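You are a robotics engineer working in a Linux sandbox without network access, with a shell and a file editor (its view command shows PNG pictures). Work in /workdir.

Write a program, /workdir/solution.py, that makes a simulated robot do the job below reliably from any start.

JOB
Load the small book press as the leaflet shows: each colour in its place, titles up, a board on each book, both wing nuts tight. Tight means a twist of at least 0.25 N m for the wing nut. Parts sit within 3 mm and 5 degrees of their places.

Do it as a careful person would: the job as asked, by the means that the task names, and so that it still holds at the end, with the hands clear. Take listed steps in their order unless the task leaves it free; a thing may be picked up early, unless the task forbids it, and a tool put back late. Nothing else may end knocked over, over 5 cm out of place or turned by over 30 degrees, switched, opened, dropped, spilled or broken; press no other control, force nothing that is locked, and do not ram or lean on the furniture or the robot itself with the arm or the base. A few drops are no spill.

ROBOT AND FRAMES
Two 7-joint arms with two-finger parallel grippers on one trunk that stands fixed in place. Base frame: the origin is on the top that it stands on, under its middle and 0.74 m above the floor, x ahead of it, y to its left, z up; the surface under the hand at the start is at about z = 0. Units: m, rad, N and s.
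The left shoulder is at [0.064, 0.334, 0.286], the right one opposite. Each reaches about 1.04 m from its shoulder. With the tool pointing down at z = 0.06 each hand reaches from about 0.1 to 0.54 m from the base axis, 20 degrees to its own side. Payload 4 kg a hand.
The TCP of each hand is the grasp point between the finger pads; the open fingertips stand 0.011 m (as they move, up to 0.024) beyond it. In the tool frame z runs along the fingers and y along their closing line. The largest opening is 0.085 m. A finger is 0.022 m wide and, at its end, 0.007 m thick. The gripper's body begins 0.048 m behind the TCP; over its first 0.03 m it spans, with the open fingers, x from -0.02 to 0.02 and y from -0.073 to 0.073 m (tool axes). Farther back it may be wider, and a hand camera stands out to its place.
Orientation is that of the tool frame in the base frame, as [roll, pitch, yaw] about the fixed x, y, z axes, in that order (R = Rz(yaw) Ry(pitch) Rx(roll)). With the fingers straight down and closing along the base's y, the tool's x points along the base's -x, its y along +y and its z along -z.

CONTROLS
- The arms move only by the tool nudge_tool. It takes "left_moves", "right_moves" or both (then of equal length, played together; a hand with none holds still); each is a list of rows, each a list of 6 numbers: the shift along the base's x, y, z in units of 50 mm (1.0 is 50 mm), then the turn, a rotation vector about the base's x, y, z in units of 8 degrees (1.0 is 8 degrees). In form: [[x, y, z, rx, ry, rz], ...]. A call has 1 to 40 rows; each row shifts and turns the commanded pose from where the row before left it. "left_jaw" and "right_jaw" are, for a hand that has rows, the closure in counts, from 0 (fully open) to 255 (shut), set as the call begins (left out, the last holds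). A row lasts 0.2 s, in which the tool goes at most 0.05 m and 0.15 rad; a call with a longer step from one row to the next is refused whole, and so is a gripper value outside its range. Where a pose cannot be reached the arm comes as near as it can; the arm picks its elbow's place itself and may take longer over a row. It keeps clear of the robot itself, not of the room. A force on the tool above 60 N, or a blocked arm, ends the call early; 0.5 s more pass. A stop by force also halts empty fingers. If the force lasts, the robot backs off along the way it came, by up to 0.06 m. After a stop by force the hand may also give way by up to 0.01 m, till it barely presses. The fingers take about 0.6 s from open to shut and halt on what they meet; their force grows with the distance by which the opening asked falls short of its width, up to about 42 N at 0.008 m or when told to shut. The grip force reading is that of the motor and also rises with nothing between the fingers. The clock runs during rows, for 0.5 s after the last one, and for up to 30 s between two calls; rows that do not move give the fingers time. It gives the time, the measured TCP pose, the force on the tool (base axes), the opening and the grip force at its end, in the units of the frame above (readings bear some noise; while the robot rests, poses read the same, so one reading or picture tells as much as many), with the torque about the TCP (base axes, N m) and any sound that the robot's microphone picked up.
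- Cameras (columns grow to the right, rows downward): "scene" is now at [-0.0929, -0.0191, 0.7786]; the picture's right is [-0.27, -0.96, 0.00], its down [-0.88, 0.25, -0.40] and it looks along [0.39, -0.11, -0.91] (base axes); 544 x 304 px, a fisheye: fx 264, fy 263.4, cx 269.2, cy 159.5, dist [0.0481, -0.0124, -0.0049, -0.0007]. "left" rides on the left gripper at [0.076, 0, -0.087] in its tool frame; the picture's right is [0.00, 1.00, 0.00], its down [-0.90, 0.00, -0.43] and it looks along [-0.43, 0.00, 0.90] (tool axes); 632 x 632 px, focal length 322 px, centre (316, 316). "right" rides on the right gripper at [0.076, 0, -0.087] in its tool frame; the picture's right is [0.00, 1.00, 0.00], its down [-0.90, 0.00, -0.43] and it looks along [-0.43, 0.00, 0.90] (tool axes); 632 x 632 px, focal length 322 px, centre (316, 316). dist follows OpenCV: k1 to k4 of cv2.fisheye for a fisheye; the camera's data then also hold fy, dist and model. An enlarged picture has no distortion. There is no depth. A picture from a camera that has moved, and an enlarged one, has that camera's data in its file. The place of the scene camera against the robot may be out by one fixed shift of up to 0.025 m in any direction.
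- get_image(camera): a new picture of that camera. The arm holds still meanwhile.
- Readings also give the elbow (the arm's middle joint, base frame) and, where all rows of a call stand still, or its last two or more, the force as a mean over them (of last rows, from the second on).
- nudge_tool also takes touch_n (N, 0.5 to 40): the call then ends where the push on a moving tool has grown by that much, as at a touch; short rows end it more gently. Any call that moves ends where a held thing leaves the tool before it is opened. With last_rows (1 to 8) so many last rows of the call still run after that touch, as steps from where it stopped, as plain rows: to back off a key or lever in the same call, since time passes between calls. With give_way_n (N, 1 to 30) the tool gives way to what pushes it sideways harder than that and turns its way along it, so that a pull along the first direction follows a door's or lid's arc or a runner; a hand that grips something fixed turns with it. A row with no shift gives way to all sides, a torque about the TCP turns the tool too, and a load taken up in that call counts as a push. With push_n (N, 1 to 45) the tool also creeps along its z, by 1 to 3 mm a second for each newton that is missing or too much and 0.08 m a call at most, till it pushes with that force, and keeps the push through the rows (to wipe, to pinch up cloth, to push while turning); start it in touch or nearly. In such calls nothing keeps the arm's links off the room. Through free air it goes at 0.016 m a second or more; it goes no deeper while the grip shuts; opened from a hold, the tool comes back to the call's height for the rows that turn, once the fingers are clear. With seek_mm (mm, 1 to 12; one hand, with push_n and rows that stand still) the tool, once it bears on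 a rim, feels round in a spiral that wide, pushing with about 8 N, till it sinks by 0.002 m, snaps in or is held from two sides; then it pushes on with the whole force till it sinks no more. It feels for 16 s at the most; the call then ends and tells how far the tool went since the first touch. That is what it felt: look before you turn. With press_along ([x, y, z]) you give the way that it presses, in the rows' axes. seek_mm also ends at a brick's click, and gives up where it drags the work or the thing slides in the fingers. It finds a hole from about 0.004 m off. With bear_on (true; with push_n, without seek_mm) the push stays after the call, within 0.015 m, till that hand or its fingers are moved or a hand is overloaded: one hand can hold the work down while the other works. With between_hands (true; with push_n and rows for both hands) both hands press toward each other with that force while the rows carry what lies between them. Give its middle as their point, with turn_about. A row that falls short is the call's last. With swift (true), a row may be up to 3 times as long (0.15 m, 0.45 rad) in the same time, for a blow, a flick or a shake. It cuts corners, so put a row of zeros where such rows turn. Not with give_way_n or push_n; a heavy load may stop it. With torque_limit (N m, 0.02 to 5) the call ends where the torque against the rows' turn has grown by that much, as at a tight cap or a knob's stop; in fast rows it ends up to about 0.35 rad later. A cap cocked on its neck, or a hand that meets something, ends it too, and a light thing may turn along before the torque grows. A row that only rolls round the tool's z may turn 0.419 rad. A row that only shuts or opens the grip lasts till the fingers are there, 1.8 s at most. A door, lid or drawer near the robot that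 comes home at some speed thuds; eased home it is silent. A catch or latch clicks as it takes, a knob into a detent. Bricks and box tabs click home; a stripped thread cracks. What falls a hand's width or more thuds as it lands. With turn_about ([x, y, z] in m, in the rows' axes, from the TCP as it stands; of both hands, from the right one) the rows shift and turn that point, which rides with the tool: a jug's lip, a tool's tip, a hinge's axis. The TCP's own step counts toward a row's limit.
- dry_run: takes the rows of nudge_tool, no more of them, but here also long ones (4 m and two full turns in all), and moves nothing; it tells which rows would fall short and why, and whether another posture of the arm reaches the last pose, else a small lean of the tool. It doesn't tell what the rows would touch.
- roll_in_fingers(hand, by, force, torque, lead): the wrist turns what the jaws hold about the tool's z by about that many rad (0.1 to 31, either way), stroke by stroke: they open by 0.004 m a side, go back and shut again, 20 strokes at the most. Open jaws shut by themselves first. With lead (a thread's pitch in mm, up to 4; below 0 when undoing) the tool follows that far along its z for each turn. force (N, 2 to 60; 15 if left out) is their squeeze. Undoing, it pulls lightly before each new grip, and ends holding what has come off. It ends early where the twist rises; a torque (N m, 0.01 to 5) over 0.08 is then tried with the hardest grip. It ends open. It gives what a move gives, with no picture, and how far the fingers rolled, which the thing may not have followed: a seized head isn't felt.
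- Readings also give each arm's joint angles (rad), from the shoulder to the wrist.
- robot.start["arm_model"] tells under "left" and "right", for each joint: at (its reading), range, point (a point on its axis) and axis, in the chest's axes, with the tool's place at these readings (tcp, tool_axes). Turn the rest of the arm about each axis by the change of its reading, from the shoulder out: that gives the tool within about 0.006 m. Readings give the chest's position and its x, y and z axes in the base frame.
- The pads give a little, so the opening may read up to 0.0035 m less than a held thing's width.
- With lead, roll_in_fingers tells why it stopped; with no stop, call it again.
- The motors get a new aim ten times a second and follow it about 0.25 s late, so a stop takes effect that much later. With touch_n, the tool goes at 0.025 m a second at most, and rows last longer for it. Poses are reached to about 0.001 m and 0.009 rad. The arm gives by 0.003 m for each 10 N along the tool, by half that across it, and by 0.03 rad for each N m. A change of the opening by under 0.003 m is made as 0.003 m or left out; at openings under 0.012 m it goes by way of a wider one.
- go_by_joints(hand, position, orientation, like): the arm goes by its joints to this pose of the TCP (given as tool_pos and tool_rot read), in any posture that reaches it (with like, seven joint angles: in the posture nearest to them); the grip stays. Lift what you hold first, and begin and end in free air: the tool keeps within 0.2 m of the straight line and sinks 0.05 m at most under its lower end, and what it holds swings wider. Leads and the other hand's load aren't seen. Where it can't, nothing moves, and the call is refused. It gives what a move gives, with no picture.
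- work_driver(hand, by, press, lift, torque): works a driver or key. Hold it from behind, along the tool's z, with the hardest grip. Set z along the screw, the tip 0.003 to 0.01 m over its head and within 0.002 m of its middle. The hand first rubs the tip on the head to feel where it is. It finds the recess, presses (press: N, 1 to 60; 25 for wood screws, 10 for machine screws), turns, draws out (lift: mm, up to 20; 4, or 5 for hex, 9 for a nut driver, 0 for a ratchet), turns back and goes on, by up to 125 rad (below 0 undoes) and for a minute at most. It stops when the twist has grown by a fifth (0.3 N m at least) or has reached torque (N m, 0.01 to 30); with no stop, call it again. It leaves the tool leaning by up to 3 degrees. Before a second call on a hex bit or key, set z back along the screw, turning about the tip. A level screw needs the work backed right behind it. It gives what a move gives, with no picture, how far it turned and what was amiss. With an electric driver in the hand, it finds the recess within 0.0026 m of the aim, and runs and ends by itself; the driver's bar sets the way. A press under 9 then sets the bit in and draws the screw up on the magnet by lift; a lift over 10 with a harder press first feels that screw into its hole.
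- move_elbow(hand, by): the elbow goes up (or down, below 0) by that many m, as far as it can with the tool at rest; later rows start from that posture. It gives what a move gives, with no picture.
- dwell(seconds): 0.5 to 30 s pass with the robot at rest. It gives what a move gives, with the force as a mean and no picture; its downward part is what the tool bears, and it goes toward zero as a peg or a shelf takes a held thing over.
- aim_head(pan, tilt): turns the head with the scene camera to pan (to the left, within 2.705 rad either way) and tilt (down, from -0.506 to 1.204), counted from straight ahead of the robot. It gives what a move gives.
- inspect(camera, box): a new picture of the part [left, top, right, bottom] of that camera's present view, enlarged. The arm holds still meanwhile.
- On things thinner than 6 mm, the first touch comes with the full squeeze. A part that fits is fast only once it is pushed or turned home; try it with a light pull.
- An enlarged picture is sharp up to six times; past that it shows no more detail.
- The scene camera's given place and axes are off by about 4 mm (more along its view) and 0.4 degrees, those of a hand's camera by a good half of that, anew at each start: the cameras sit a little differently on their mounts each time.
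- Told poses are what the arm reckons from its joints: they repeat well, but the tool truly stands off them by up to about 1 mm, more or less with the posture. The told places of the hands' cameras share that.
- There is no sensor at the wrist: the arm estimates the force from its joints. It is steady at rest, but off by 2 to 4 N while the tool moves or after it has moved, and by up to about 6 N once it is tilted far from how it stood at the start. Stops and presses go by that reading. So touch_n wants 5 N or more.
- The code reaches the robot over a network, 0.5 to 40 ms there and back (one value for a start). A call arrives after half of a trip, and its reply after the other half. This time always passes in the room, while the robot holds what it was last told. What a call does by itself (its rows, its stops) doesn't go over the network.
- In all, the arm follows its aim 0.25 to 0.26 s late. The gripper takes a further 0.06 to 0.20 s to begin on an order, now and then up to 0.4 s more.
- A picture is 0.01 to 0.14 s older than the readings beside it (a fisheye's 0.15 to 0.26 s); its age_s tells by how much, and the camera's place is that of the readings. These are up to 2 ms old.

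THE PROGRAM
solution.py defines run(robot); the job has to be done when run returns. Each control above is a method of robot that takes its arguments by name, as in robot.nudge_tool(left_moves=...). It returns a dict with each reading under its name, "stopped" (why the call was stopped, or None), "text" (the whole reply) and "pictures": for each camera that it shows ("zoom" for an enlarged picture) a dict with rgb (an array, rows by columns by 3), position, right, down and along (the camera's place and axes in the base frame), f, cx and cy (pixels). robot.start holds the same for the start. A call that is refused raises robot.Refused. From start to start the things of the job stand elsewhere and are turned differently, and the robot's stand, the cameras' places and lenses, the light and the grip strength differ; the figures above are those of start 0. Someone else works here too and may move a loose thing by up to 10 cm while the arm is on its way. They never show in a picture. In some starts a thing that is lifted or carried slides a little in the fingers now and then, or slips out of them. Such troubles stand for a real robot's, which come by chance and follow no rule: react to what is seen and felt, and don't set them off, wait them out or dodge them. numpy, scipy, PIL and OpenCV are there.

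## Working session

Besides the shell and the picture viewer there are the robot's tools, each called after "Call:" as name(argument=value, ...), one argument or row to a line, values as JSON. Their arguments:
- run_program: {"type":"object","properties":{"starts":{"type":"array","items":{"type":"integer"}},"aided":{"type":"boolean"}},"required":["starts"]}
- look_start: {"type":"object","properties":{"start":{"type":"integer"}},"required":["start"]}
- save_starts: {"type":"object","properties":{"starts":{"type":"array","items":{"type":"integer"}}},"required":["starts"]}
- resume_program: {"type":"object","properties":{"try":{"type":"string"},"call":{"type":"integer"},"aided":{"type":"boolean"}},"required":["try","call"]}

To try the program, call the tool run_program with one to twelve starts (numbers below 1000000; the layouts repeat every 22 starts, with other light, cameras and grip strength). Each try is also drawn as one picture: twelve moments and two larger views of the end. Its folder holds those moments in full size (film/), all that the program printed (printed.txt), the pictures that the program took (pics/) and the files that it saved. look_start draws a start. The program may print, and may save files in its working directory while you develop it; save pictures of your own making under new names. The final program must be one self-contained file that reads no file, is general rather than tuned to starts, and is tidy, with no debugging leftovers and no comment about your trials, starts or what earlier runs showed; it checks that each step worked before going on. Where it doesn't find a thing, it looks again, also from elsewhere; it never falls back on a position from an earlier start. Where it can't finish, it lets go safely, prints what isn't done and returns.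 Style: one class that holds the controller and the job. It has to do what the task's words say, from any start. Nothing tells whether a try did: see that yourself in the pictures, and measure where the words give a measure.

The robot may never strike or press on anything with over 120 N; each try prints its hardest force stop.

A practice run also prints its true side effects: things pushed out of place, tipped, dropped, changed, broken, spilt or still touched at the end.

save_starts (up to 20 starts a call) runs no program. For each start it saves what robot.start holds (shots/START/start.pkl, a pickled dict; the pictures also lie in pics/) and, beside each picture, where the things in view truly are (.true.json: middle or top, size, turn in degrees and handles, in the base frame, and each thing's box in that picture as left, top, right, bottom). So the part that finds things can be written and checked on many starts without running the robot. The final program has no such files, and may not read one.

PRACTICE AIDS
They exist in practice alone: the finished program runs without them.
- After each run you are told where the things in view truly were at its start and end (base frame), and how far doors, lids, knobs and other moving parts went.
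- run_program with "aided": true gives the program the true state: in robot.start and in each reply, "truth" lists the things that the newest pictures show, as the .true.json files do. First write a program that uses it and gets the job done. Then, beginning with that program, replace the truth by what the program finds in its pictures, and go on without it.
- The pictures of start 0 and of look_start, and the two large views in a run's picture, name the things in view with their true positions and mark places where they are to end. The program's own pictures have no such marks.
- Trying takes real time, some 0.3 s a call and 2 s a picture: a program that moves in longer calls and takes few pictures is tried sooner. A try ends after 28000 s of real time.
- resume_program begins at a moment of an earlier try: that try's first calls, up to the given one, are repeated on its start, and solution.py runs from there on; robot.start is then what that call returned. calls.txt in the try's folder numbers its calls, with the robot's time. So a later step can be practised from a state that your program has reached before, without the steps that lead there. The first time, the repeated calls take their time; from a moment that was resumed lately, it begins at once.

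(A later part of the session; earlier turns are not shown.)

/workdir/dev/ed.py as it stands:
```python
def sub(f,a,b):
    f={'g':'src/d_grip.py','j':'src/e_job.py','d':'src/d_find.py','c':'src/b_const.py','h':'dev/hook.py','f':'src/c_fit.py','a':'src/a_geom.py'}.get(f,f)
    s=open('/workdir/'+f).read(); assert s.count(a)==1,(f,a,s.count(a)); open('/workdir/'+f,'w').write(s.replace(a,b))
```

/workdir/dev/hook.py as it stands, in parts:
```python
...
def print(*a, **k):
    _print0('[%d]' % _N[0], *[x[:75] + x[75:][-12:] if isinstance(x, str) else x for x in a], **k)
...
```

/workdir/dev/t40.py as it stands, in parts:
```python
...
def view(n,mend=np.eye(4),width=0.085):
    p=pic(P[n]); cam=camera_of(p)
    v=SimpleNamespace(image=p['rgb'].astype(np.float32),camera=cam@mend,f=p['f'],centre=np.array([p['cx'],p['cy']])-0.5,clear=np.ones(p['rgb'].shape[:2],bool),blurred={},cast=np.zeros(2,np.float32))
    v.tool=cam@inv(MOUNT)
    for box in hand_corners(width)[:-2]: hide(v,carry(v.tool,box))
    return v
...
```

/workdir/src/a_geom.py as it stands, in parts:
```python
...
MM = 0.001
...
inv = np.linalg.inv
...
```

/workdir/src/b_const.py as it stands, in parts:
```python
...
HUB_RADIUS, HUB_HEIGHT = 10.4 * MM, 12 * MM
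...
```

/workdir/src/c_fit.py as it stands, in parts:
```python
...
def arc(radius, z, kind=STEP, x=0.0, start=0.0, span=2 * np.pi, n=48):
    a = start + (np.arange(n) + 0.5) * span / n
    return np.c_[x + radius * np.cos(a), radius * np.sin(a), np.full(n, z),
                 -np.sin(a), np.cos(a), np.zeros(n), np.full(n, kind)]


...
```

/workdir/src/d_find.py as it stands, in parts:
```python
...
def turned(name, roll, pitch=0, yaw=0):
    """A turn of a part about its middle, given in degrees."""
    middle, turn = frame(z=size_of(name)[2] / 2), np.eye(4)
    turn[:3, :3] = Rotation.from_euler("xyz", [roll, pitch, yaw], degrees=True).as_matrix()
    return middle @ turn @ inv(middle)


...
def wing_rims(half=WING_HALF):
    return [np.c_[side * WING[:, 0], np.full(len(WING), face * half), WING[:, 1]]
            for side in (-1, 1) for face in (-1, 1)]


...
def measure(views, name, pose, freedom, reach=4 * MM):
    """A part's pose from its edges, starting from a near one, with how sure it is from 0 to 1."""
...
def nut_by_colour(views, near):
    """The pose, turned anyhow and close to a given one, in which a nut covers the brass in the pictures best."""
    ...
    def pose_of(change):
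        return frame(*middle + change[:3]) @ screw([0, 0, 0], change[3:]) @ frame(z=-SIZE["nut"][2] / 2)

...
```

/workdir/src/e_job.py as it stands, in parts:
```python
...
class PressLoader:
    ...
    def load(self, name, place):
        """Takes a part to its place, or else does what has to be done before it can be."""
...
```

```bash
cd /workdir && sed -n 450,900p src/e_job.py
```

```text
        change = inv(part.pose) @ found.pose
        part.pose = level(found.pose) if tilt_of(found.pose) < 1.5 * DEG else found.pose
        return change

    def take(self, plan):
        """Grips a part and tells where it is in the tool's frame, or nothing if it needs a new plan."""
        hand, part, grip = plan.hand, plan.part, plan.grip
        opening = min(grip.width + 10 * MM, OPEN)
        self.errand = errand_of(hand, part.name, opening, grip.width)
        self.blocked.append(part.pose @ grip.pose)  # unless the hand gets there
        self.travel(hand, raised(self.blocked[-1], LOOK_HEIGHT), opening)
        self.blocked.pop()
        if angle_of(self.confirm(hand, part, CERTAIN)) > 12 * DEG:
            self.errand = None
            return None
        goal = part.pose @ grip.pose
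        self.move(hand, raised(goal, LOOK_HEIGHT))
        short = self.lower(hand, goal, 4 * MM)
        propped = self.state["stopped"] and short > 1.5 * MM  # a finger stands on something, such as a tray's rim
        if np.linalg.norm(self.confirm(hand, part, SURE)[:3, 3]) > 4 * MM:
            raise Failed(f"the {part.name} has shifted")
        if propped:
            growth = fingertip(grip.width) - fingertip(opening)
            if short + growth > size_of(part.name)[2] - TIP_RISE[kind_of(part.name)] - 2.5 * MM:
                self.blocked.append(goal)
                raise Failed(f"the fingers met something beside the {part.name}")
            self.move(hand, raised(self.tool(hand), growth))
        self.jaws(hand, grip.width - 10 * MM)
        self.loose = without(self.loose, part)
        if not self.holds(hand, grip.width):
            if propped:
                self.blocked.append(goal)
            raise Failed(f"the {part.name} is not in the fingers")
        self.errand.origin = self.tool(hand)
        held = inv(self.tool(hand)) @ part.pose
        return frame(y=-carry(held @ grip.pose, [0, 0, fingertip(grip.width)])[1]) @ held

    def in_hand(self, hand, view, name, held):
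        """Measures where a held part is in the tool's frame; it may have slid or swung."""
        tool, closing = self.tool(hand), np.abs(held[1, :2])
        swivel = {"nut": 0.1, "collar": 1e-6}.get(name, 0.03)
        freedom = np.r_[0.005 - 0.002 * closing, 0.002, 0.012 + 0.04 * closing, swivel]
        found = best_fit([view], name, [tool @ slip for slip in slips_of(held, self.width(hand))], freedom, 3 * MM)
        if found.support < SURE:
            raise Failed(f"the {name} does not show in the fingers")
        hide(view, box_of(found.pose, size_of(name)))
        return inv(tool) @ found.pose

    def put_down(self, hand, goal):
        """Lays what a hand holds on the table or in a tray, and draws the fingers out along their length."""
        self.travel(hand, raised(goal, 0.05))
        self.lower(hand, raised(goal, -3 * MM), 2 * MM)
        self.errand.origin = None
        self.jaws(hand, self.errand.opening)
        self.move(hand, self.aim[hand] @ frame(z=-0.025), stride=5 * MM)

    def free_spots(self, hand, part, rests):
        """Poses in which a part could be laid down, with their costs."""
        spots = [spot for spot, room in self.spots if np.all(room[:2] > size_of(part.name)[:2] - 5 * MM)
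                 and all(apart(spot, each.pose) > 0.035 for each in without(self.loose, part))]
        spots.sort(key=lambda spot: apart(spot, part.pose))
        for spot, rest, yaw in product(spots[:3], rests, range(0, 360, 30)):
            pose = level(spot) @ frame(yaw=yaw * DEG) @ resting(part.name, *rest)
            outward = pose[:2, 3] - SHOULDER[:2] * [1, HANDS[hand]]
            facing_arm = abs(pose[:2, 2] @ outward) / np.linalg.norm(outward)
            changed = apart(pose, part.pose) > 0.02 or angle_of(inv(pose) @ part.pose) > 20 * DEG
            if changed and self.beyond(box_of(pose, size_of(part.name))).max() < TRAY_MARGIN:
                yield pose, 3 * apart(spot, part.pose) + 0.5 * (yaw % 180 != 0) + 2 * facing_arm

    def rearrange(self, part):
        """Moves a part to a free spot and lays it right side up, or as near to that as the wrist can
        turn it in one go. Tells whether there was a way."""
        flat = [(0, 0)] + [(180, 0)] * (kind_of(part.name) not in ("book", "nut"))
        choices = [flat]
        for lean in (35, 45, 90):
            turns = [(lean, 0), (-lean, 0)] + [(0, lean), (0, -lean)] * (kind_of(part.name) in SLABS)
            if tilt_of(part.pose) > (lean + 15) * DEG:
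                choices.append([(roll + over, pitch) for roll, pitch in turns for over, _ in flat])
        for rests, hand in product(choices, self.hands_for(part.pose[:2, 3])):
            if plan := self.plan(hand, part, list(self.free_spots(hand, part, rests)), exact=False):
                if (held := self.take(plan)) is not None:
                    self.put_down(hand, plan.goal @ inv(held))
                return True
        return False

    def make_way(self, part):
        """Does something about a part that cannot be loaded as it lies, or about what is in its way."""
        size = size_of(part.name)
        near = [each for each in without(self.loose, part)
                if gaps(part.pose, size, cloud(each.pose, size_of(each.name))).min() < 0.04]
        near.sort(key=lambda each: apart(each.pose, part.pose))
        if not any(self.rearrange(each) for each in [part] + near):
            self.blocked = []
            raise Failed(f"there is no way to grip the {part.name}")

    # ------------------------------------------------------------ putting it in its place

    def stack(self, hand, name, held, place):
        """Lays a book or a board on its stack."""
        self.travel(hand, overhead(self.press[hand] @ place @ inv(held)))
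        view = self.look(hand)
        held = self.in_hand(hand, view, name, held)
        target = self.see_press(hand, [view]) @ place
        floor = floor_of(name, target) - 2 * MM
        if crowding(target @ inv(held), self.errand.width, floor, self.obstacles(hand)) >= NO_WAY:
            raise Failed(f"the {name} has slid too far in the fingers")
        self.descend(hand, raised(target @ inv(held), 6 * MM))
        view = past_fence(self.look(hand, box_of(self.tool(hand) @ held, size_of(name))), self.press[hand])
        held = self.in_hand(hand, view, name, held)
        goal = target @ inv(held)
        self.move(hand, raised(goal, 3 * MM))
        for tries_left in (3, 2, 1, 0):
            self.lower(hand, raised(self.aim[hand], goal[2, 3] - self.tool(hand)[2, 3] - 1.5 * MM))
            miss = (self.tool(hand) @ held - target)[:3, 3]
            if np.hypot(*miss[:2]) < 0.8 * MM or not tries_left:
                break
            self.nudge(hand, [[0, 0, 3.5 * MM, 0, 0, 0], [*-0.8 * miss[:2], 0, 0, 0, 0], [0] * 6])
        if miss[2] > 2.5 * MM or not self.holds(hand, self.errand.width):
            raise Failed(f"the {name} did not come down on its stack")

    def sight_post(self, hand, name, held, top):
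        """Holds a part beside the posts, and measures it and the tip of a post in one picture."""
        aside = frame(0, 0.035, -0.012) if name == "beam" else frame(-0.04, 0, -0.012)
        self.travel(hand, self.press[hand] @ top @ inv(held) @ aside)
        press, side = self.press[hand], np.sign(top[0, 3])
        if name == "beam":
            view = self.look(hand)
            held = self.in_hand(hand, view, name, held)
            press = self.see_press(hand, [view])
            side = np.sign(carry(inv(press), view.camera[:3, 3])[0])
        tip, part = press @ frame(side * POST_X, 0, POST_TOP - 0.015), box_of(self.tool(hand) @ held, size_of(name))
        if name == "beam":
            view = self.look(hand, box_of(tip, np.array([0.06, 0.06, 0.015])))
            hide(view, part)
        else:
            view = self.look(hand, np.vstack([box_of(tip, np.full(3, 0.015)), part]))
            held = self.in_hand(hand, view, name, held)
        found = fit([view], press, lambda eye: join(post_strokes(eye, side * POST_X, POST_TOP - 14 * MM)),
                    [0.003, 0.003, 0.0004, 1e-6, 1e-6, 1e-6], 2.5 * MM)
        if found.support < 0.4:
            raise Failed("the post is not where it was")
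        return found.pose, held

    def thread(self, hand, name, held, place):
        """Lowers the beam, a collar or a nut over the posts as far as it slides; tells where it then is."""
        top = raised(place, POST_TOP - place[2, 3])
        for _ in range(3):
            press, held = self.sight_post(hand, name, held, top)
            goal = press @ top @ inv(held)
            self.move(hand, raised(goal, 8 * MM))
            holes = carry(held, [[side * POST_X * (name == "beam"), 0, 0] for side in (-1, 1)])
            self.settle(hand, raised(goal, 3 * MM), holes, 0.4 * MM)
            if self.lower(hand, raised(goal, -5.5 * MM)) < 2 * MM:
                break
        else:
            raise Failed(f"the {name} does not go over the post")
        if name == "nut":
            depth = 11 * MM - self.lower(hand, raised(goal, -11 * MM), force=6)
            return raised(press @ top, -depth)
        goal = press @ place @ inv(held)
        self.lower(hand, raised(goal, 3 * MM), 3 * MM, 10)
        if self.lower(hand, raised(goal, -2 * MM)) > 8 * MM or not self.holds(hand, self.errand.width):
            raise Failed(f"the {name} did not come down to its place")
        return press @ place

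    def press_home(self, hand):
        """Presses the beam onto both stacks with shut fingers, since it may hang tilted on the posts."""
        name, place = self.loaded[-1]
        top, heading = self.press[hand] @ place @ frame(z=size_of(name)[2]), yaw_of(self.aim[hand])
        self.jaws(hand, 0)
        for side in (-1, 1):
            goal = frame(*carry(top, [side * 55 * MM, 0, fingertip(0)]), heading) @ DOWN
            self.move(hand, raised(goal, 0.04))
            self.lower(hand, raised(goal, 12 * MM), 5 * MM)
            high = self.lower(hand, raised(goal, -2.5 * MM), force=25) - 2.5 * MM
            self.move(hand, raised(goal, 0.04))
            if high > 3 * MM:
                self.todo.insert(0, self.loaded.pop())
                self.loose.append(SimpleNamespace(name=name, pose=self.press[hand] @ place))
                raise Failed("the beam does not lie on both stacks")
        self.travel(hand, overhead(self.aim[hand]), self.errand.opening)

    def stray(self, hand, entry, tolerance):
        """Measures a loaded part from straight above, where the layers under it do not show, and in
        doubt from the sides as well. Tells what is seen of it unless it lies in its place."""
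        name, place = entry
        freedom = [0.005, 0.005, 0.001, 0.005, 0.005, 0.1]
        above = [(size_of(each), over) for each, over in self.loaded if each == "beam" and over[2, 3] > place[2, 3]]
        views, least = [], SURE if name == "collar" else CERTAIN
        for manner in ({"rolls": [wrist_roll(hand, self.aim[hand])], "aside": 0}, {}):
            more = self.orbit(hand, (self.press[hand] @ place)[:2, 3], box_of(self.press[hand], BASE), **manner)
            press = self.see_press(hand, more)
            for view, (size, over) in product(more, above):
                hide(view, box_of(press @ over, size + 2 * MM))
            views += [past_fence(view, press) for view in more]
            starts = shifts_of(press @ place, (3, 4)) if above else shifts_of(press @ place)
            part = measure(views, name, best_fit(views, name, starts, freedom, 3 * MM).pose, freedom, 1 * MM)
            part.place = press @ place
            error = inv(part.place) @ part.pose
            if part.support > least and np.hypot(*error[:2, 3]) < tolerance and angle_of(error) < 3 * DEG:
                return None
            if above and part.support > FULL:
                break
        return part

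    def review(self, hand, entry):
        """If a loaded part does not lie in its place, it is to be done again."""
        tolerance = min(1.3 + 0.3 * self.tries[len(self.loaded) - 1], 2.5) if kind_of(entry[0]) in SLABS else 4
        if part := self.stray(hand, entry, tolerance * MM):
            self.loaded, self.todo = without(self.loaded, entry), [entry] + self.todo
            if part.support > CERTAIN:
                self.loose.append(part)
            else:
                self.hunt(part.name, part.pose[:2, 3])

    def load(self, name, place):
        """Takes a part to its place, or else does what has to be done before it can be."""
        parts = self.locate(name)
        turns = [turned(name, *turn) for turn in ALIKE[kind_of(name)]]
        plans = (self.plan(hand, part, [(self.press[hand] @ place @ turn, 0) for turn in turns], exact=True)
                 for part in parts for hand in self.hands_for(part.pose[:2, 3]))
        plan = next(filter(None, plans), None)
        if plan is None:
            self.make_way(parts[0])
            return
        if (held := self.take(plan)) is None:
            return
        hand, placed = plan.hand, inv(self.press[plan.hand]) @ plan.goal
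        if kind_of(name) in SLABS:
            self.stack(hand, name, held, placed)
        else:
            pose = self.thread(hand, name, held, placed)
        self.errand.origin = None
        self.loaded.append(self.todo.pop(0))
        if name == "nut":
            self.turn_nut(hand, pose, 3.5 * THREAD_PITCH)
        else:
            self.release(hand, plan.grip.width + 8 * MM)
            if name == "beam":
                self.press_home(hand)
            self.review(hand, self.loaded[-1])
        self.errand = None

    # ------------------------------------------------------------ the wing nuts

    def see_nut(self, hand, entry):
        """The pose of a nut on its post. Its height shows in where the post's tip stands in its bore."""
        self.make_room(hand)
        seat = self.press[hand] @ entry[1]
        for roll in (0.7, -0.9, 2.2):
            self.travel(hand, pointing_down(hand, [*seat[:2, 3], CARRY_HEIGHT + 0.01], roll), PAST_WINGS)
            nut = nut_on_post(self.look(hand, box_of(seat, np.array([0.052, 0.052, 0.03]))), seat)
            if nut is not None:
                return nut
        self.loaded, self.todo = without(self.loaded, entry), [entry]
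        raise Failed("a wing nut is not on its post")

    def reach_nut(self, hand, nut, sense):
        """Brings the open fingers down to both sides of a nut's hub, turned so that their edges will
        stand just behind the wings: the pads alone would slip round the hub under load."""
        self.errand = errand_of(hand, None, PAST_WINGS)
        self.jaws(hand, PAST_WINGS)
        grip = min((nut @ frame(z=TIP_RISE["nut"] + fingertip(2 * HUB_RADIUS), yaw=yaw - sense * WING_SLACK) @ DOWN
                    for yaw in (0, np.pi)), key=lambda grip: abs(wrist_roll(hand, grip) - sense * 0.8))
        self.descend(hand, grip)
        self.settle(hand, grip, np.zeros((1, 3)), 0.4 * MM)

    def wind_nut(self, hand, sink):
        """Turns a nut stroke by stroke until it has sunk so far (or risen, below 0) or resists; keeps hold of it."""
        sense, angle, free = np.sign(sink), abs(sink) / THREAD_PITCH * 2 * np.pi, True
        while angle > 0.05 and free:
            if sense * self.roll(hand) < -1.2:
                self.jaws(hand, PAST_WINGS)
                self.spin(hand, -sense * np.pi, 0.4)
            self.jaws(hand, 0)
            if not self.holds(hand, 2 * HUB_RADIUS):
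                raise Failed("the wing nut is not in the fingers")
            stroke = min(angle, sense * self.roll(hand) + np.pi / 2)
            self.nudge(hand, [[0, 0, -sense * THREAD_PITCH * stroke / (2 * np.pi), 0, 0, 0]])
            free = self.spin(hand, sense * stroke, 0.2, torque_limit=TWIST_AIM if sense > 0 else 3 * TWIST_AIM)
            angle -= stroke

    def leave_nut(self, hand):
        self.jaws(hand, PAST_WINGS)
        self.move(hand, overhead(self.aim[hand]), stride=0.02)

    def turn_nut(self, hand, nut, sink):
        self.reach_nut(hand, nut, np.sign(sink))
        self.wind_nut(hand, sink)
        self.leave_nut(hand)

    def pull_tight(self, hand, nut, sink):
        """Turns a nut until it resists and then on in short steps; tells the twist that it holds."""
        self.reach_nut(hand, nut, 1)
        idle = self.torque(hand, [0.03, -0.03] * 3)  # the reading is off anew after each move
        self.wind_nut(hand, sink)
        for _ in range(5):
            if (twist := self.torque(hand) - idle) < TWIST_TIGHT + 0.1:
                self.spin(hand, 0.06 if twist < TWIST_TIGHT / 2 else 0.03, 0.06)
        twist = np.mean([self.torque(hand), self.torque(hand, [0])]) - idle
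        self.leave_nut(hand)
        return twist

    def tighten(self, hand):
        """Tightens the nuts by turns so that the beam stays level: one that bears askew can squeeze
        the layers aside."""
        tight_in_a_row = 0
        for visit in range(16):
            entry = self.loaded[visit % 2 - 2]
            nut = self.see_nut(hand, entry)
            gap = nut[2, 3] - (self.press[hand] @ entry[1])[2, 3]
            if visit >= len(NUT_GAPS):
                twist = self.pull_tight(hand, nut, max(gap, 0) + THREAD_PITCH)
                tight_in_a_row = tight_in_a_row + 1 if twist > TWIST_TIGHT else 0
            elif gap > NUT_GAPS[visit]:
                self.turn_nut(hand, nut, gap - NUT_GAPS[visit])
            if tight_in_a_row == 2:
                self.tight, self.errand = True, None
                return
        raise Failed("the wing nuts do not come tight")

    def set_right(self, hand, board):
        """Takes a board by its ends, astride the eased beam, lifts it off its book and lays it in its place."""
        length = SIZE["board"][1]
        grip = min((frame(z=TIP_RISE["board"] + fingertip(length), yaw=yaw) @ DOWN for yaw in (0, np.pi)),
                   key=lambda grip: strain(hand, board.place @ grip))
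        take, goal = level(board.pose) @ grip, level(board.place) @ grip
        take[2, 3] = goal[2, 3]
        points = corners(*SIZE["board"][:2] / 2, 0)
        self.errand = errand_of(hand, None, OPEN)
        self.travel(hand, take, OPEN)
        self.settle(hand, take, points, 0.6 * MM)
        self.jaws(hand, length - 10 * MM)
        if not self.holds(hand, length):
            raise Failed("the board is not in the fingers")
        self.move(hand, raised(take, 1 * MM), raised(goal, 1 * MM), stride=1 * MM)
        self.settle(hand, raised(goal, 1 * MM), points, 0.6 * MM)
        self.lower(hand, goal)
        self.release(hand, OPEN)
        self.errand = None

    def close(self):
        """Tightens the nuts and checks the boards under the beam. If one has wandered, the nuts are eased for it."""
        nuts, boards = self.loaded[-2:], [entry for entry in self.loaded if entry[0] == "board"][-2:]
        hand = min(HANDS, key=lambda hand: max(
            abs(np.linalg.norm(from_shoulder(hand, self.press[hand] @ place @ DOWN)) - 0.45) for _, place in nuts))
        if not self.tight:
            self.tighten(hand)
        strays = [board for entry in boards if (board := self.stray(hand, entry, 2.5 * MM))]
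        self.square = not strays
        self.ended = self.tries["easing"] == 3 or not any(board.support > CERTAIN for board in strays)
        if self.ended:
            return
        print("Setback: a board under the beam is out of its place.")
        self.tight = False
        self.tries["easing"] += 1
        for entry, turns in zip(nuts * 2, (0.4, 2, 1.6)):
            self.turn_nut(hand, self.see_nut(hand, entry), -turns * THREAD_PITCH)
        for entry in boards * 2:
            if (board := self.stray(hand, entry, 1.3 * MM)) and board.support > CERTAIN:
                self.set_right(hand, board)

    # ------------------------------------------------------------ the whole job

    def prepare(self):
        self.find_press()
        for hand in HANDS:
            self.calibrate(hand)
        self.survey(dict(self.todo))
        grouped = [part.pose for part in self.loose
                   if sum(apart(part.pose, each.pose) < 0.13 for each in self.loose) > 1]
        points = np.array(grouped + [self.berth(hand) for hand in HANDS])[:, :2, 3]
        self.area = points.min(0), points.max(0)
        self.loose = list(filter(self.believable, self.loose))
        self.spots = [(part.pose, size_of(part.name)) for part in self.loose]
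        for hand in HANDS:
            if tray := [box_of(*spot) for spot in self.spots if self.hands_for(spot[0][:2, 3])[0] == hand]:
                low, high = np.min(tray, (0, 1)), np.max(tray, (0, 1))
                self.spots.append((frame(*(low + high)[:2] / 2, TRAY_FLOOR), high - low + 0.03))

    def let_go(self):
        """Puts back what a hand still holds, and draws the hand up; tells where a part may be now."""
        hand, origin = self.errand.hand, self.errand.origin
        if origin is not None and self.holds(hand, self.errand.width):
            self.put_down(hand, origin)
        self.release(hand, self.errand.opening)
        return carry(self.tool(hand), [0, 0, 0.03])

    def recover(self):
        """After a setback or a rearranging: lets go, looks for the part, and checks the press and its load."""
        point = self.let_go()
        errand, self.errand = self.errand, None
        if errand.name and self.missing(errand.name) > 0:
            self.hunt(errand.name, point)
        press = self.press[errand.hand]
        views = self.orbit(errand.hand, press[:2, 3], box_of(press, np.r_[BASE[:2], POST_TOP]))
        try:
            self.see_press(errand.hand, views)
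        except Failed:
            self.find_press()
        for entry in [entry for entry in self.loaded[-3:] if self.uppermost(entry)]:
            self.review(errand.hand, entry)

    def uppermost(self, entry):
        name, place = entry
        return (kind_of(name) in SLABS and not self.covered(name, self.press["left"] @ place)
                and not any(over[2, 3] > place[2, 3] and over[0, 3] * place[0, 3] >= 0 for _, over in self.loaded))

    def work(self):
        while not self.ended:
            step = len(self.loaded) if self.spots else "start"
            self.tries[step] += 1
            try:
                if self.errand:
                    self.recover()
                elif not self.spots:
                    self.prepare()
                elif self.todo:
                    self.load(*self.todo[0])
                else:
                    self.close()
            except Exception as failure:  # whatever went wrong, the hand must still let go safely
                print(f"Setback: {failure}.")
                self.tries[step] += 4 * (self.errand is None)
            self.ended |= self.tries[step] > 24

    def run(self):
        self.work()
        try:
            if self.errand:
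                self.let_go()
            for hand in self.press:
                self.park(hand)
        except (Failed, self.robot.Refused) as failure:
            print(f"The hands are not parked: {failure}.")
        if self.square:
            print("The press is loaded and both wing nuts are tight.")
        elif self.tight:
            print("Not done: the wing nuts are tight, but the boards under the beam were not seen in their places.")
        else:
            print("Not done: " + "".join(f"load the {name}, " for name, _ in self.todo) + "tighten the wing nuts.")


def run(robot):
    PressLoader(robot).run()
```

```bash
cd /workdir && cat src/a_geom.py src/b_const.py src/d_grip.py; cat dev/mkres.py dev/offstate.py dev/t152.py dev/hook.py
```

```text
"""Loads the small book press: books, boards, beam, collars and wing nuts."""
import heapq
from collections import Counter
from contextlib import suppress
from functools import lru_cache
from itertools import product
from types import SimpleNamespace

import cv2
import numpy as np
from scipy.optimize import differential_evolution
from scipy.spatial.transform import Rotation

MM = 0.001
DEG = np.pi / 180


def frame(x=0.0, y=0.0, z=0.0, yaw=0.0):
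    """A level pose as a 4 x 4 matrix."""
    c, s = np.cos(yaw), np.sin(yaw)
    return np.array([[c, -s, 0, x], [s, c, 0, y], [0, 0, 1, z], [0, 0, 0, 1.0]])


def screw(shift, turn):
    """The pose made of a shift and a rotation vector."""
    pose = frame(*shift)
    pose[:3, :3] = Rotation.from_rotvec(turn).as_matrix()
    return pose


def rotvec(pose):
    return Rotation.from_matrix(pose[:3, :3]).as_rotvec()


def angle_of(pose):
    return np.linalg.norm(rotvec(pose))


def carry(pose, points):
    """Points of a pose's own frame, in the frame that the pose is given in."""
    return np.asarray(points, float) @ pose[:3, :3].T + pose[:3, 3]


def yaw_of(pose):
    return np.arctan2(pose[1, 0], pose[0, 0])


def wrap(angle, period=2 * np.pi):
    return (angle + period / 2) % period - period / 2


def raised(pose, dz):
    return frame(z=dz) @ pose


def level(pose):
    return frame(*pose[:3, 3], yaw_of(pose))


def tilt_of(pose):
    return np.arccos(np.clip(pose[2, 2], -1, 1))


def apart(a, b):
    """How far two poses lie from each other, seen from above."""
    return np.linalg.norm(a[:2, 3] - b[:2, 3])


inv = np.linalg.inv
DOWN = np.diag([1.0, -1.0, -1.0, 1.0])

# ---------------------------------------------------------------- the press and its parts
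# A part's frame has its origin under its middle. The press's x runs from post to post and its
# y points to the fence; a book's y points to the head of its title.

BASE = np.array([240, 110, 22]) * MM
FENCE = np.array([150, 8, 30]) * MM
FENCE_Y = 43 * MM
PATCH = np.array([56.2, 76.2]) * MM
STACK_X = 42 * MM
POST_X, POST_TOP, POST_RADIUS, TIP_RADIUS = 102 * MM, 132 * MM, 4 * MM, 3 * MM
THREAD_PITCH, NUT_SEAT = 1.25 * MM, 118 * MM
HUB_RADIUS, HUB_HEIGHT = 10.4 * MM, 12 * MM
WING = np.array([[10.3, 4.3], [17.9, 7.1], [23.4, 17.1], [19.8, 24.6], [12.2, 23.2], [7.1, 12.0]]) * MM
WING_HALF = 2.2 * MM  # half of a wing's thickness
SIZE = {"book": np.array([52, 72, 14]) * MM, "board": np.array([56, 74, 9]) * MM,
        "beam": np.array([236, 34, 18]) * MM, "collar": np.array([24, 24, 9]) * MM,
        "nut": np.array([47, 20.8, 24.6]) * MM}

# The leaflet's layers from the bottom up, left and right as seen with the fence at the back.
LAYERS = [("red", "blue"), ("board", "board"), ("green", "yellow"), ("board", "board"),
          ("purple", "black"), ("board", "board")]
BOOKS = ("red", "blue", "green", "yellow", "purple", "black")
SLABS = ("book", "board")

# Colours as log(red / green) and log(blue / green), and how far glare or shade may scale them.
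TINTS = {"red": (1.2, 0.0, 0.4, 1.4), "blue": (-0.62, 0.66, 0.4, 1.6),
         "green": (-0.95, -0.58, 0.4, 1.4), "yellow": (0.2, -1.25, 0.45, 1.6),
         "purple": (0.52, 0.88, 0.35, 1.4), "black": (-0.03, 0.12, 0.0, 1.6),
         "board": (0.14, -0.27, 0.55, 1.7), "beam": (0.46, -0.28, 0.45, 1.6),
         "collar": (0.04, -0.05, 0.0, 2.0), "nut": (0.27, -1.0, 0.5, 1.8),
         "base": (-0.36, -0.18, 0.3, 1.6), "fence": (0.31, -0.5, 0.5, 1.8)}
PAPER_TINT = np.array([0.04, -0.1])

# The turns (roll, pitch and yaw, in degrees) after which a part fits its place as before.
ALIKE = {"book": [(0, 0, 0)], "nut": [(0, 0, yaw) for yaw in range(0, 360, 30)],
         "collar": list(product((0, 180), [0], range(0, 360, 30))),
         "board": list(product((0, 180), [0], (0, 180))), "beam": list(product((0, 180), [0], (0, 180)))}

# The rolls and pitches at which a part that has fallen is looked for.
SLAB_RESTS = [(0, 0), (25, 0), (55, 0), (90, 0), (0, 25), (0, 55), (0, 90)]
RESTS = {"book": SLAB_RESTS, "board": SLAB_RESTS, "beam": [(0, 0), (30, 0), (90, 0)],
         "collar": [(0, 0), (30, 0), (90, 0)],
         "nut": [(0, 0), (30, 0), (0, 30), (90, -14), (90, 0), (90, 14), (125, 0)]}

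TRAY_FLOOR = 3 * MM  # about where the loose parts lie
TRAY_RIM = 14 * MM  # a height that the trays' rims do not reach
TRAY_MARGIN = 42 * MM  # about how far the trays reach beyond the middles of the parts in them
PRINTED = 0.09  # the contrast from which fine strokes count as print
SURE = 0.5  # the share of its edges and colour from which a thing counts as seen
FULL = 0.94  # the share of its edges from which no other pose can fit a thing better
CERTAIN = 0.67  # the share of its edges that a close look must bear out before a part is reached for

NUT_GAPS = [0.7 * MM, -0.1 * MM, -0.4 * MM]  # over their seats, to which the nuts are run down by turns
TWIST_AIM = 0.75  # N m at which turning a nut ends
TWIST_TIGHT = 0.45  # N m that it must then hold: the 0.25 asked for, and a margin for the reading's error

# ---------------------------------------------------------------- the robot

HANDS = {"left": 1, "right": -1}
SHOULDER = np.array([0.062, 0.333, 0.286])
WRIST_BACK = 0.3095  # from the TCP to the wrist's bend
WRIST_RANGE = (0.252, 0.722)  # from the shoulder to the wrist's bend
HAND_ROOM = 0.2  # between the axes of the two hands
OPEN = 85 * MM
PAST_WINGS = 58 * MM  # an opening at which the fingers turn clear of a nut
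WING_SLACK = 0.5  # nearly as far as the shut fingers can turn round a nut's hub before they meet its wings
CARRY_HEIGHT = 0.19  # of the TCP: what it holds then clears the posts
LOOK_HEIGHT = 0.07  # above a grip, for a close look
TIP_RISE = {"book": 2.5 * MM, "board": 1.8 * MM, "beam": 4 * MM, "collar": 1.5 * MM, "nut": 2.5 * MM}
NO_WAY = 10  # the cost from which a grip is of no use


# ---------------------------------------------------------------- the hand's shape, and grips

def fingertip(width):
    """How far the fingertips stand beyond the TCP at an opening."""
    link = 57.15 * MM
    return np.sqrt(link ** 2 - (width / 2 - 5 * MM) ** 2) - 32.1 * MM


def hand_boxes(width):
    """The gripper as boxes in the tool's frame; its body and its camera come last."""
    h, t = width / 2 / MM, fingertip(width) / MM
    finger = [([-11, h, t - 39], [11, h + 7.5, t]), ([-8, h + 7, t - 39], [8, h + 13, t - 12]),
              ([-13.5, h + 1, t - 66], [13.5, h + 27, t - 38]),
              ([-19.5, h - 3, t - 75], [19.5, h + 15, t - 43]),
              ([-13.5, 20, -100], [13.5, 54 + 0.45 * h, -48])]
    boxes = finger + [([a[0], -b[1], a[2]], [b[0], -a[1], b[2]]) for a, b in finger]
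    boxes += [([-19, -25, -80], [19, 25, -53]), ([-38, -45, -340], [38, 45, -78]),
              ([38, -26, -135], [104, 26, -74])]
    return np.array(boxes) * MM


@lru_cache(None)
def hand_corners(width):
    return np.array([list(product(*box.T)) for box in hand_boxes(width)])


def hide(view, points):
    """Marks what lies behind a convex body as out of sight."""
    uv = pixels(view, carry(inv(view.camera), points))
    hidden = np.zeros(view.clear.shape, np.uint8)
    cv2.fillConvexPoly(hidden, cv2.convexHull(np.clip(uv, -2e4, 2e4).astype(np.int32)), 1)
    view.clear = view.clear & (cv2.dilate(hidden, np.ones((7, 7), np.uint8)) == 0)


def past_fence(view, press):
    """A view of the press's load, of which the fence hides some from a camera behind it."""
    if carry(inv(press), view.camera[:3, 3])[1] > FENCE_Y:
        hide(view, box_of(press @ frame(0, FENCE_Y, BASE[2]), FENCE))
    return view


def clearance(tool, width, points):
    """How near the hand comes to any of the points."""
    points = carry(inv(tool), points)
    points = points[(np.abs(points[:, 1]) < 0.09) & (np.abs(points[:, 0] - 0.03) < 0.09), None]
    boxes = hand_boxes(width)
    outside = np.maximum(np.maximum(boxes[:, 0] - points, points - boxes[:, 1]), 0)
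    return np.linalg.norm(outside, axis=-1).min(initial=0.02)


def grip_at(tips, width, awkward, exact=False):
    """A way to hold a part, given by the pose of the fingertips' ends in its frame: the tool's pose,
    the width, how awkward it is, and whether the part can be put into the press with it."""
    return SimpleNamespace(pose=tips @ frame(z=fingertip(width)) @ DOWN, width=width, awkward=awkward, exact=exact)


def side_grips(kind):
    """The grips on a part's sides, from above or from below."""
    x, y, z = SIZE[kind]
    if kind in SLABS:
        spans, offsets = [(90, x), (0, y)], (0, -10, 10, -20, 20)
    elif kind == "beam":
        spans, offsets = [(0, y)], (8, 20)  # off its middle, so that a hole stays in view
    elif kind == "collar":
        spans, offsets = [(yaw, x) for yaw in range(0, 180, 30)], (0,)
    else:
        spans, offsets = [(0, y)], (0,)
    leans = (0, -8, 8, -15, 15, -22, 22, -33, 33, -45, 45, -90, 90)
    for (yaw, width), end, offset, lean, shallow, roll in product(spans, (0, 180), offsets, leans, (0, 2), (0, 180)):
        slant, steep = np.sin(lean * DEG), abs(lean) > 25
        rise = z / 2 if abs(lean) == 90 else TIP_RISE[kind] + (shallow + 11 * abs(slant)) * MM
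        tips = (turned(kind, roll) @ frame(yaw=(yaw + end) * DEG)
                @ screw([(offset - 10 * slant * steep) * MM, 0, rise], [0, lean * DEG, 0]))
        awkward = abs(offset) / 40 + min(abs(lean) / 15, 1) ** 2 + abs(lean) / 90 + shallow + 2 * (width != spans[0][1])
        yield grip_at(tips, width, awkward, lean == 0 if kind == "nut" else not steep)


def face_grips(kind):
    """The grips on the faces of a part that stands on an edge."""
    for yaw, roll in product(range(0, 360, 30 if kind == "collar" else 180 if kind == "beam" else 90), (90, -90)):
        x, y, z = SIZE[kind]
        edge = (x if yaw % 180 else y) / 2
        axes = screw([0, 0, z / 2], [0, 0, yaw * DEG]) @ screw([0, 0, 0], [roll * DEG, 0, 0])
        yield grip_at(axes @ frame(z=edge - 11 * MM), z, 2)


def wing_grips():
    """The grips across the tips of a nut's wings, from any side, at which the pads cover both tips well."""
    reach, height = WING[2]
    for end, skew, lean, aside, depth in product((90, 270), (0, -7, 7, -14, 14), range(0, 360, 15),
                                                 (0, -4, 4), (4, 6, 7.5, 9)):
        axes = frame(z=height, yaw=(end + skew) * DEG) @ screw([0, 0, 0], [0, lean * DEG, 0])
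        off_x, _, off_z = np.abs(carry(inv(axes), [reach, np.sign(skew) * WING_HALF, height])) / MM
        cover = min(11 - abs(aside) - off_x, depth - off_z - abs(skew) / 10)
        if cover > 3.9:
            yield grip_at(axes @ frame(aside * MM, 0, -depth * MM), 2 * reach, 4 + abs(skew) / 30 - cover / 3)


def one_wing_grips():
    """The grips on the edges of one wing, with a finger between the two, for a nut that lies in a tight spot."""
    inner, outer = WING[4:6].mean(0), WING[1:3].mean(0)
    (x, z), (out, up), width = (inner + outer) / 2, outer - inner, np.linalg.norm(outer - inner)
    hub = cloud(np.eye(4), np.array([2 * HUB_RADIUS, 2 * HUB_RADIUS, HUB_HEIGHT]), 2 * MM)
    for side, end, lean, aside, depth in product((0, 180), (90, 270), range(-105, 106, 15), (0, -4, 4, -7, 7), (4, 6)):
        wing = frame(yaw=side * DEG) @ screw([x, 0, z], [0, np.arctan2(-up, out), 0])
        axes = wing @ frame(yaw=end * DEG) @ screw([0, 0, 0], [0, lean * DEG, 0])
        grip = grip_at(axes @ frame(aside * MM, 0, -depth * MM), width, 6 - depth / 3)
        if clearance(grip.pose, width, hub) > 1 * MM:
            yield grip


@lru_cache(None)
def grips(kind):
    return [*side_grips(kind), *([*wing_grips(), *one_wing_grips()] if kind == "nut" else face_grips(kind))]


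def crowding(tool, width, floor, points):
    """What a grip costs for coming near the points, or near the floor that the part rests on."""
    if carry(tool, hand_corners(width))[..., 2].min() < floor + 1 * MM:
        return NO_WAY
    points = points[points[:, 2] > floor + 4 * MM]
    gap = min(clearance(tool, opening, points) for opening in (width, width + 10 * MM))
    return 4 * max(0, 1 - gap / (6 * MM)) ** 2 + NO_WAY * (gap < 1.5 * MM)


def overhead(tool):
    """A pose, raised if it is lower than things are carried."""
    return raised(tool, max(0, CARRY_HEIGHT - tool[2, 3]))


def lean_and_yaw(tool):
    """How a tool leans about the base's x and y from pointing down, and how it is turned before that."""
    lean = np.cross([0, 0, -1], tool[:3, 2]) / np.sinc(tilt_of(tool @ DOWN) / np.pi)
    return np.r_[lean[:2], yaw_of(screw([0, 0, 0], -lean) @ tool)]


def from_shoulder(hand, tool):
    """Where the wrist's bend is from the shoulder."""
    return carry(tool, [0, 0, -WRIST_BACK]) - SHOULDER * [1, HANDS[hand], 1]


def bearing(hand, tool):
    x, y, _ = from_shoulder(hand, tool)
    return np.arctan2(y, x)


def wrist_roll(hand, tool):
    return wrap(yaw_of(tool) - bearing(hand, tool))


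def strain(hand, tool):
    """About 0 for a pose that the arm takes with ease, and over NO_WAY for one that it cannot take."""
    reach = np.linalg.norm(from_shoulder(hand, tool))
    spare = min(reach - WRIST_RANGE[0], WRIST_RANGE[1] - reach)
    roll, lean = abs(wrist_roll(hand, tool)), tilt_of(tool @ DOWN)
    if spare < 0 or roll > 2.85 or lean > 58 * DEG:
        return 2 * NO_WAY
    return max(0, 1 - spare / 0.02) ** 2 + (roll / 2.6) ** 6 + (lean / (50 * DEG)) ** 4


def pointing_down(hand, point, roll):
    """The tool's pose at a point with a given roll of the wrist, moved into the arm's reach if need be."""
    tool = frame(*point) @ DOWN
    x, y, z = from_shoulder(hand, tool)
    least, most = np.sqrt(np.maximum((WRIST_RANGE + np.array([0.02, -0.02])) ** 2 - z ** 2, 0))
    shift = np.array([x, y]) * (np.clip(np.hypot(x, y), least, most) / np.hypot(x, y) - 1)
    return frame(*shift) @ frame(*point, bearing(hand, tool) + roll) @ DOWN
"""mkres.py RUN CALL [exp.py]: solution.py that resumes from the snapshot taken at that call"""
import sys,pickle,glob,base64,zlib,os
run=glob.glob('/workdir/runs/'+sys.argv[1]+'*')[0]
D=pickle.load(open(run+'/log.pkl','rb'))
if len(sys.argv)<3:
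    print([(k[1],v) for k,v in D['snap'].items() if isinstance(k,tuple)]); sys.exit()
n=int(sys.argv[2])
src=''.join(open(f).read() for f in sorted(glob.glob('/workdir/src/*.py')))+open('/workdir/dev/hook.py').read()
src+='\nimport base64 as _b, zlib as _z\n_S=%r\n'%base64.b64encode(zlib.compress(D['snap'][n])).decode()
src+='''
def _restore(robot):
    x=PressLoader.__new__(PressLoader); x.robot,x.state=robot,robot.start
    vars(x).update(_pickle.loads(_z.decompress(_b.b64decode(_S)))); _N[0]=%d
    return x
def _run0(robot):
    _restore(robot).work()
'''%n
if len(sys.argv)>3: src+=open(sys.argv[3]).read()
open('/workdir/solution.py','w').write(src)
"""offline rebuild of the program's state from the pictures of a run without hook"""
import sys,json,pickle,types,glob
sys.path.insert(0,'/workdir/dev')
from pics import *
def module():
    m=types.ModuleType('sol'); exec(''.join(open(f).read() for f in sorted(glob.glob('/workdir/src/*.py'))),m.__dict__); return m
class Fake:
    Refused=KeyError
    def __init__(s,m,run,start):
        s.m=m; s.P=piclist(run); s.start=pickle.load(open('/workdir/shots/%d/start.pkl'%start,'rb')); s.queue=sorted(s.P)
    def picture(s,camera):
        n=s.queue.pop(0); f=s.P[n]; j=json.load(open(f.replace('.png','.json'))); j['rgb']=np.array(Image.open(f).convert('RGB'))
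        t=s.m.camera_of(j)@np.linalg.inv(s.x.mount[camera])
        s.x.state={**s.x.state,camera+'_tool_pos':t[:3,3],camera+'_tool_rot':s.m.Rotation.from_matrix(t[:3,:3]).as_euler('xyz')}
        return j
    def get_image(s,camera): return {'pictures':{camera:s.picture(camera)}}
    def inspect(s,camera,box): return {'pictures':{'zoom':s.picture(camera)}}
def build(m,run,start):
    r=Fake(m,run,start); x=m.PressLoader(r); r.x=x
    x.travel=x.park=x.make_room=lambda *a,**k:None
    return r,x
def state(x): return {k:v for k,v in vars(x).items() if k not in('robot','state','lens','travel','park','make_room')}
import sys,time; sys.path.insert(0,'/workdir/dev')
from offstate import *
from itertools import product
np.set_printoptions(precision=4,suppress=True,linewidth=200)
m=module(); r,x=build(m,'073_start152',152)
vars(x).update(pickle.load(open('/workdir/dev/s152.pkl','rb')))
def views(ns,h='left'):
    r.queue=list(ns); return [x.look(h) for n in ns]
def draw(vs,part):
    ims=[]
    for v in vs:
        im=v.image.astype(np.uint8).copy(); tc=m.inv(v.camera)@part.pose
        for u in m.pixels(v,m.carry(tc,m.MODELS[m.kind_of(part.name)](m.inv(tc)[:3,3])[:,:3])): cv2.circle(im,(int(u[0]),int(u[1])),2,(255,0,255),-1)
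        ims.append(im)
    return ims


# ================= development hooks (not part of the final program)
import sys as _sys, pickle as _pickle, traceback as _tb, time as _time
_LOG = []; _N = [0]; _FITS = []
class _Spy:
    def __init__(s, robot):
        s._r = robot; s.start = robot.start; s.Refused = robot.Refused
    def __getattr__(s, name):
        f = getattr(s._r, name)
        def call(**a):
            _N[0] += 1
            try:
                r = f(**a)
            except Exception as e:
                _LOG.append((_N[0], name, a, repr(e))); raise
            keep = {k: v for k, v in r.items() if k != 'pictures'}
            keep['pictures'] = {k: {**v, 'rgb': None} for k, v in (r.get('pictures') or {}).items()}
            _LOG.append((_N[0], name, a, keep))
            if r.get('stopped') and 'as much as was asked' not in str(r['stopped']) and 'left the tool' not in r['stopped'] and 'torque grew' not in r['stopped']: print('  stopped: %s' % r['stopped'][8:90])
            return r
        return call
_fit0 = fit
def fit(views, pose, model, freedom, reach=4 * MM, mount_freedom=None):
    r = _fit0(views, pose, model, freedom, reach, mount_freedom)
    if len(views) == 1:
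        v = views[0]; e = find_edges(v, r.pose, model, 0.7 * MM)
        if e is not None:
            _FITS.append(dict(n=_N[0], start=pose, pose=r.pose, support=r.support, camera=v.camera, f=v.f, centre=v.centre, cast=v.cast,
                              clear=np.packbits(v.clear), uv=pixels(v, carry(inv(v.camera) @ r.pose, e.points)).astype(np.float32),
                              miss=misses(v, r.pose, e)[0].astype(np.float32), weight=e.weight.astype(np.float32), model=model.__qualname__))
    return r
_SNAP = {}
def _snap(method):
    f = getattr(PressLoader, method)
    def g(self, *a, **k):
        _SNAP[_N[0]] = _pickle.dumps({x: y for x, y in vars(self).items() if x not in ('robot', 'state', 'lens')} | {'lens': {h: {**v, 'rgb': [0] * 632} for h, v in self.lens.items()}})
        _SNAP['at', _N[0]] = method
        return f(self, *a, **k)
    setattr(PressLoader, method, g)
for _m in ('load', 'recover', 'close'): _snap(_m)
_HUNTS = []; _hunt0 = PressLoader.hunt
def _hunt(self, name, point):
    _HUNTS.append([_N[0], name, point, _pickle.dumps({x: y for x, y in vars(self).items() if x not in ('robot', 'state', 'lens')})])
    _hunt0(self, name, point); _HUNTS[-1].append(_N[0])
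PressLoader.hunt = _hunt
_NOTES = []
def _wrap(method, say):
    f = getattr(PressLoader, method)
    def g(self, *a, **k):
        t = _time.process_time()
        r = f(self, *a, **k)
        say(self, a, r, _time.process_time() - t)
        return r
    setattr(PressLoader, method, g)
_wrap('pull_tight', lambda s, a, r, t: _NOTES.append('T%.2f' % r))
_wrap('see_nut', lambda s, a, r, t: _NOTES.append('g%.1f@%.0f' % (1e3 * (r[2, 3] - (s.press[a[0]] @ a[1][1])[2, 3]), yaw_of(r) / DEG % 180)))
_wrap('hunt', lambda s, a, r, t: print('hunt', a[0], np.round(a[1][:2], 3), '%.0fs' % t, [(np.round(p.pose[:3, 3], 3).tolist(), round(tilt_of(p.pose) / DEG), round(float(getattr(p, 'support', 0)), 2)) for p in s.loose if p.name == a[0]][-1:]))
_wrap('survey', lambda s, a, r, t: print('survey %.0fs' % t, len(s.loose), 'least merit %.2f' % min([getattr(p, 'merit', 1) for p in s.loose] + [1])))
_wrap('see_clutter', lambda s, a, r, t: print('clutter', len(s.clutter)))
_wrap('rearrange', lambda s, a, r, t: print('rearrange', a[0].name, r))
_measure0 = measure
def measure(views, name, pose, freedom, reach=4 * MM):
    r = _measure0(views, name, pose, freedom, reach)
    if _sys._getframe(1).f_code.co_name == 'stray':
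        _l = _sys._getframe(1).f_locals; e = inv(_l['press'] @ _l['place']) @ r.pose
        _REVIEWS.append((_N[0], name, len(views), _l['press'], _l['place'], r.pose, r.support))
        if _l['above'] or np.hypot(*e[:2, 3]) > 0.0013 or r.support < (0.65 if name == 'collar' else 0.8) or angle_of(e) > 1.5 * DEG: _NOTES.append('%s %.1f,%.1f/%.1f/%.2f' % (name[:3], e[0, 3] * 1e3, e[1, 3] * 1e3, angle_of(e) / DEG, r.support))
    if _sys._getframe(2).f_code.co_name == 'confirm': _MERITS.append((round(float(r.support), 2), name[:3], _N[0]))
    return r
_MERITS = []; _REVIEWS = []; _TRUTH = []
def _truth(tag):
    def say(s, a, r, t):
        if 'truth' in s.robot.start:
            _TRUTH.append((_N[0], tag, s.loaded[-1][0] if s.loaded else '', s.robot.get_image(camera='scene')['truth']))
    return say
for _m in ('review', 'thread', 'press_home', 'turn_nut', 'pull_tight'): _wrap(_m, _truth(_m))
_print0 = print
def print(*a, **k):
    _print0('[%d]' % _N[0], *[x[:75] + x[75:][-12:] if isinstance(x, str) else x for x in a], **k)
_run0 = run
def run(robot):
    t = _time.process_time()
    try:
        _run0(_Spy(robot))
    except Exception:
        _print0(_tb.format_exc()[-1500:])
    _print0(' | '.join(_NOTES), 'least confirms', [m for m in sorted(_MERITS) if 0.4 < m[0] < 0.75][:3])
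    _print0('calls', _N[0], 'cpu %.0f' % (_time.process_time() - t))
    _pickle.dump(dict(cov=_COV, log=_LOG, snap=_SNAP, fits=_FITS, hunts=_HUNTS, reviews=_REVIEWS, truth=_TRUTH, start={k: v for k, v in robot.start.items() if k != 'pictures'},
                      lens={k: {**v, 'rgb': None} for k, v in (robot.start.get('pictures') or {}).items()}), open('log.pkl', 'wb'))
_COV = set()
try:
    _sys.monitoring.use_tool_id(1, 'cov')
    def _line(code, line):
        if code.co_filename == _run0.__code__.co_filename: _COV.add(line)
        return _sys.monitoring.DISABLE
    _sys.monitoring.register_callback(1, _sys.monitoring.events.LINE, _line)
    _sys.monitoring.set_events(1, _sys.monitoring.events.LINE)
except Exception as _e:
    _print0('no coverage', _e)
```

```bash
cd /workdir && python3 - <<'E'
import sys; sys.path.insert(0,'dev')
from ed import sub
sub('j','''        part = max((measure(views, name, pose @ turned(name, *turn), [0.005, 0.005, 0.005, 0.1, 0.1, 0.1], 3 * MM)
                    for turn in product((0, -9, 9), repeat=2)), key=lambda each: each.support)
''','''        starts = [pose @ turned(name, *turn) for turn in product((0, -9, 9), repeat=2)]
        if name == "nut":
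            starts += nut_by_colour(views, pose)
        part = max((measure(views, name, start, [0.005, 0.005, 0.005, 0.1, 0.1, 0.1], 3 * MM) for start in starts),
                   key=lambda each: each.support)
''')
sub('d','''    """The pose, turned anyhow and close to a given one, in which a nut covers the brass in the pictures best."""
    rims = wing_rims()
    pieces = [np.vstack([arc(HUB_RADIUS, z, n=16)[:, :3] for z in (0, HUB_HEIGHT)]), np.vstack(rims[:2]), np.vstack(rims[2:])]
''','''    """Poses, turned anyhow and close to a given one, in which a nut covers the brass in the pictures well."""
    hub = np.vstack([arc(HUB_RADIUS, z, n=16)[:, :3] for z in (0, HUB_HEIGHT)])
    pieces = [hub, *np.reshape(wing_rims(), (2, -1, 3))]
''')
sub('d','''        charts.append((small, inv(view.camera), cv2.resize(brass, None, fx=shrink, fy=shrink, interpolation=cv2.INTER_AREA)))
''','''        brass = cv2.resize(brass, None, fx=shrink, fy=shrink, interpolation=cv2.INTER_AREA)
        charts.append((small, inv(view.camera), brass))
''')
sub('d','''    return [pose_of(differential_evolution(misfit, bounds, maxiter=80, tol=0.003, seed=seed, polish=False).x) for seed in range(3)]
''','''    return [pose_of(differential_evolution(misfit, bounds, maxiter=80, tol=0.003, seed=seed, polish=False).x)
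            for seed in range(4)]
''')
E
cat dev/ed.py; awk 'length>120' src/*.py; python3 - <<'E'
import pickle
s=pickle.load(open('/workdir/dev/s152.pkl','rb'))
for k,v in s.items(): print(k, str(v)[:150].replace('\n',' '))
E
ls runs | tail -14; sed -n 515,535p runs/073_start152/calls.txt | cut -c1-200
```

```text
def sub(f,a,b):
    f={'g':'src/d_grip.py','j':'src/e_job.py','d':'src/d_find.py','c':'src/b_const.py','h':'dev/hook.py','f':'src/c_fit.py','a':'src/a_geom.py'}.get(f,f)
    s=open('/workdir/'+f).read(); assert s.count(a)==1,(f,a,s.count(a)); open('/workdir/'+f,'w').write(s.replace(a,b))
aim {'left': array([[-9.99999824e-01, -5.92653451e-04, -3.51238236e-07,          5.43400000e-01],        [-5.92653555e-04,  9.99999649e-01,  5.92653451e-0
mount {'left': array([[-1.29949857e-03, -9.02918940e-01, -4.29808910e-01,          7.56002238e-02],        [ 9.99998915e-01, -8.74927792e-04, -1.18542978e-0
mend {'left': array([[ 9.99999965e-01, -4.92285051e-05, -2.58989477e-04,         -8.91591208e-04],        [ 4.95328177e-05,  9.99999308e-01,  1.17512479e-0
cast {'left': array([-0.00886921,  0.0097538 ], dtype=float32), 'right': array([-0.01067332,  0.00592313], dtype=float32)}
press {'left': array([[-9.07799254e-01,  4.19404953e-01,  0.00000000e+00,          2.99038425e-01],        [-4.19404953e-01, -9.07799254e-01,  0.00000000e+0
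area (array([ 0.25655481, -0.47215102]), array([0.45037953, 0.25455933]))
spots [(array([[ 0.03523239, -0.99937755, -0.00178693,  0.35834781],        [ 0.99937786,  0.03522942,  0.00167006, -0.39029849],        [-0.00160606, -0.00
loose []
last_hunt [0. 0.]
missed []
blocked []
clutter []
todo [('nut', array([[ 1.   , -0.   ,  0.   ,  0.102],        [ 0.   ,  1.   ,  0.   ,  0.   ],        [ 0.   ,  0.   ,  1.   ,  0.118],        [ 0.   ,  0
loaded [('red', array([[ 1.   , -0.   ,  0.   , -0.042],        [ 0.   ,  1.   ,  0.   ,  0.   ],        [ 0.   ,  0.   ,  1.   ,  0.022],        [ 0.   ,  0
tries Counter()
errand None
tight False
square False
ended False
072_start142
072_start143
073_start144
073_start145
073_start146
073_start147
073_start148
073_start149
073_start150
073_start151
073_start152
073_start153
073_start154
073_start155
515 938.7 s dry_run
516 941.2 s nudge_tool
517 942.1 s nudge_tool
518 946.4 s nudge_tool
519 946.4 s inspect
520 947.4 s nudge_tool
521 951.7 s nudge_tool
522 951.7 s inspect
523 953.2 s nudge_tool
524 954.6 s nudge_tool
525 956.2 s nudge_tool
526 957.3 s nudge_tool
527 961.0 s nudge_tool
528 961.0 s inspect
529 965.7 s nudge_tool
530 965.7 s inspect
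531 970.4 s nudge_tool
532 970.4 s inspect
533 983.2 s nudge_tool
534 983.2 s inspect
535 988.0 s nudge_tool
```

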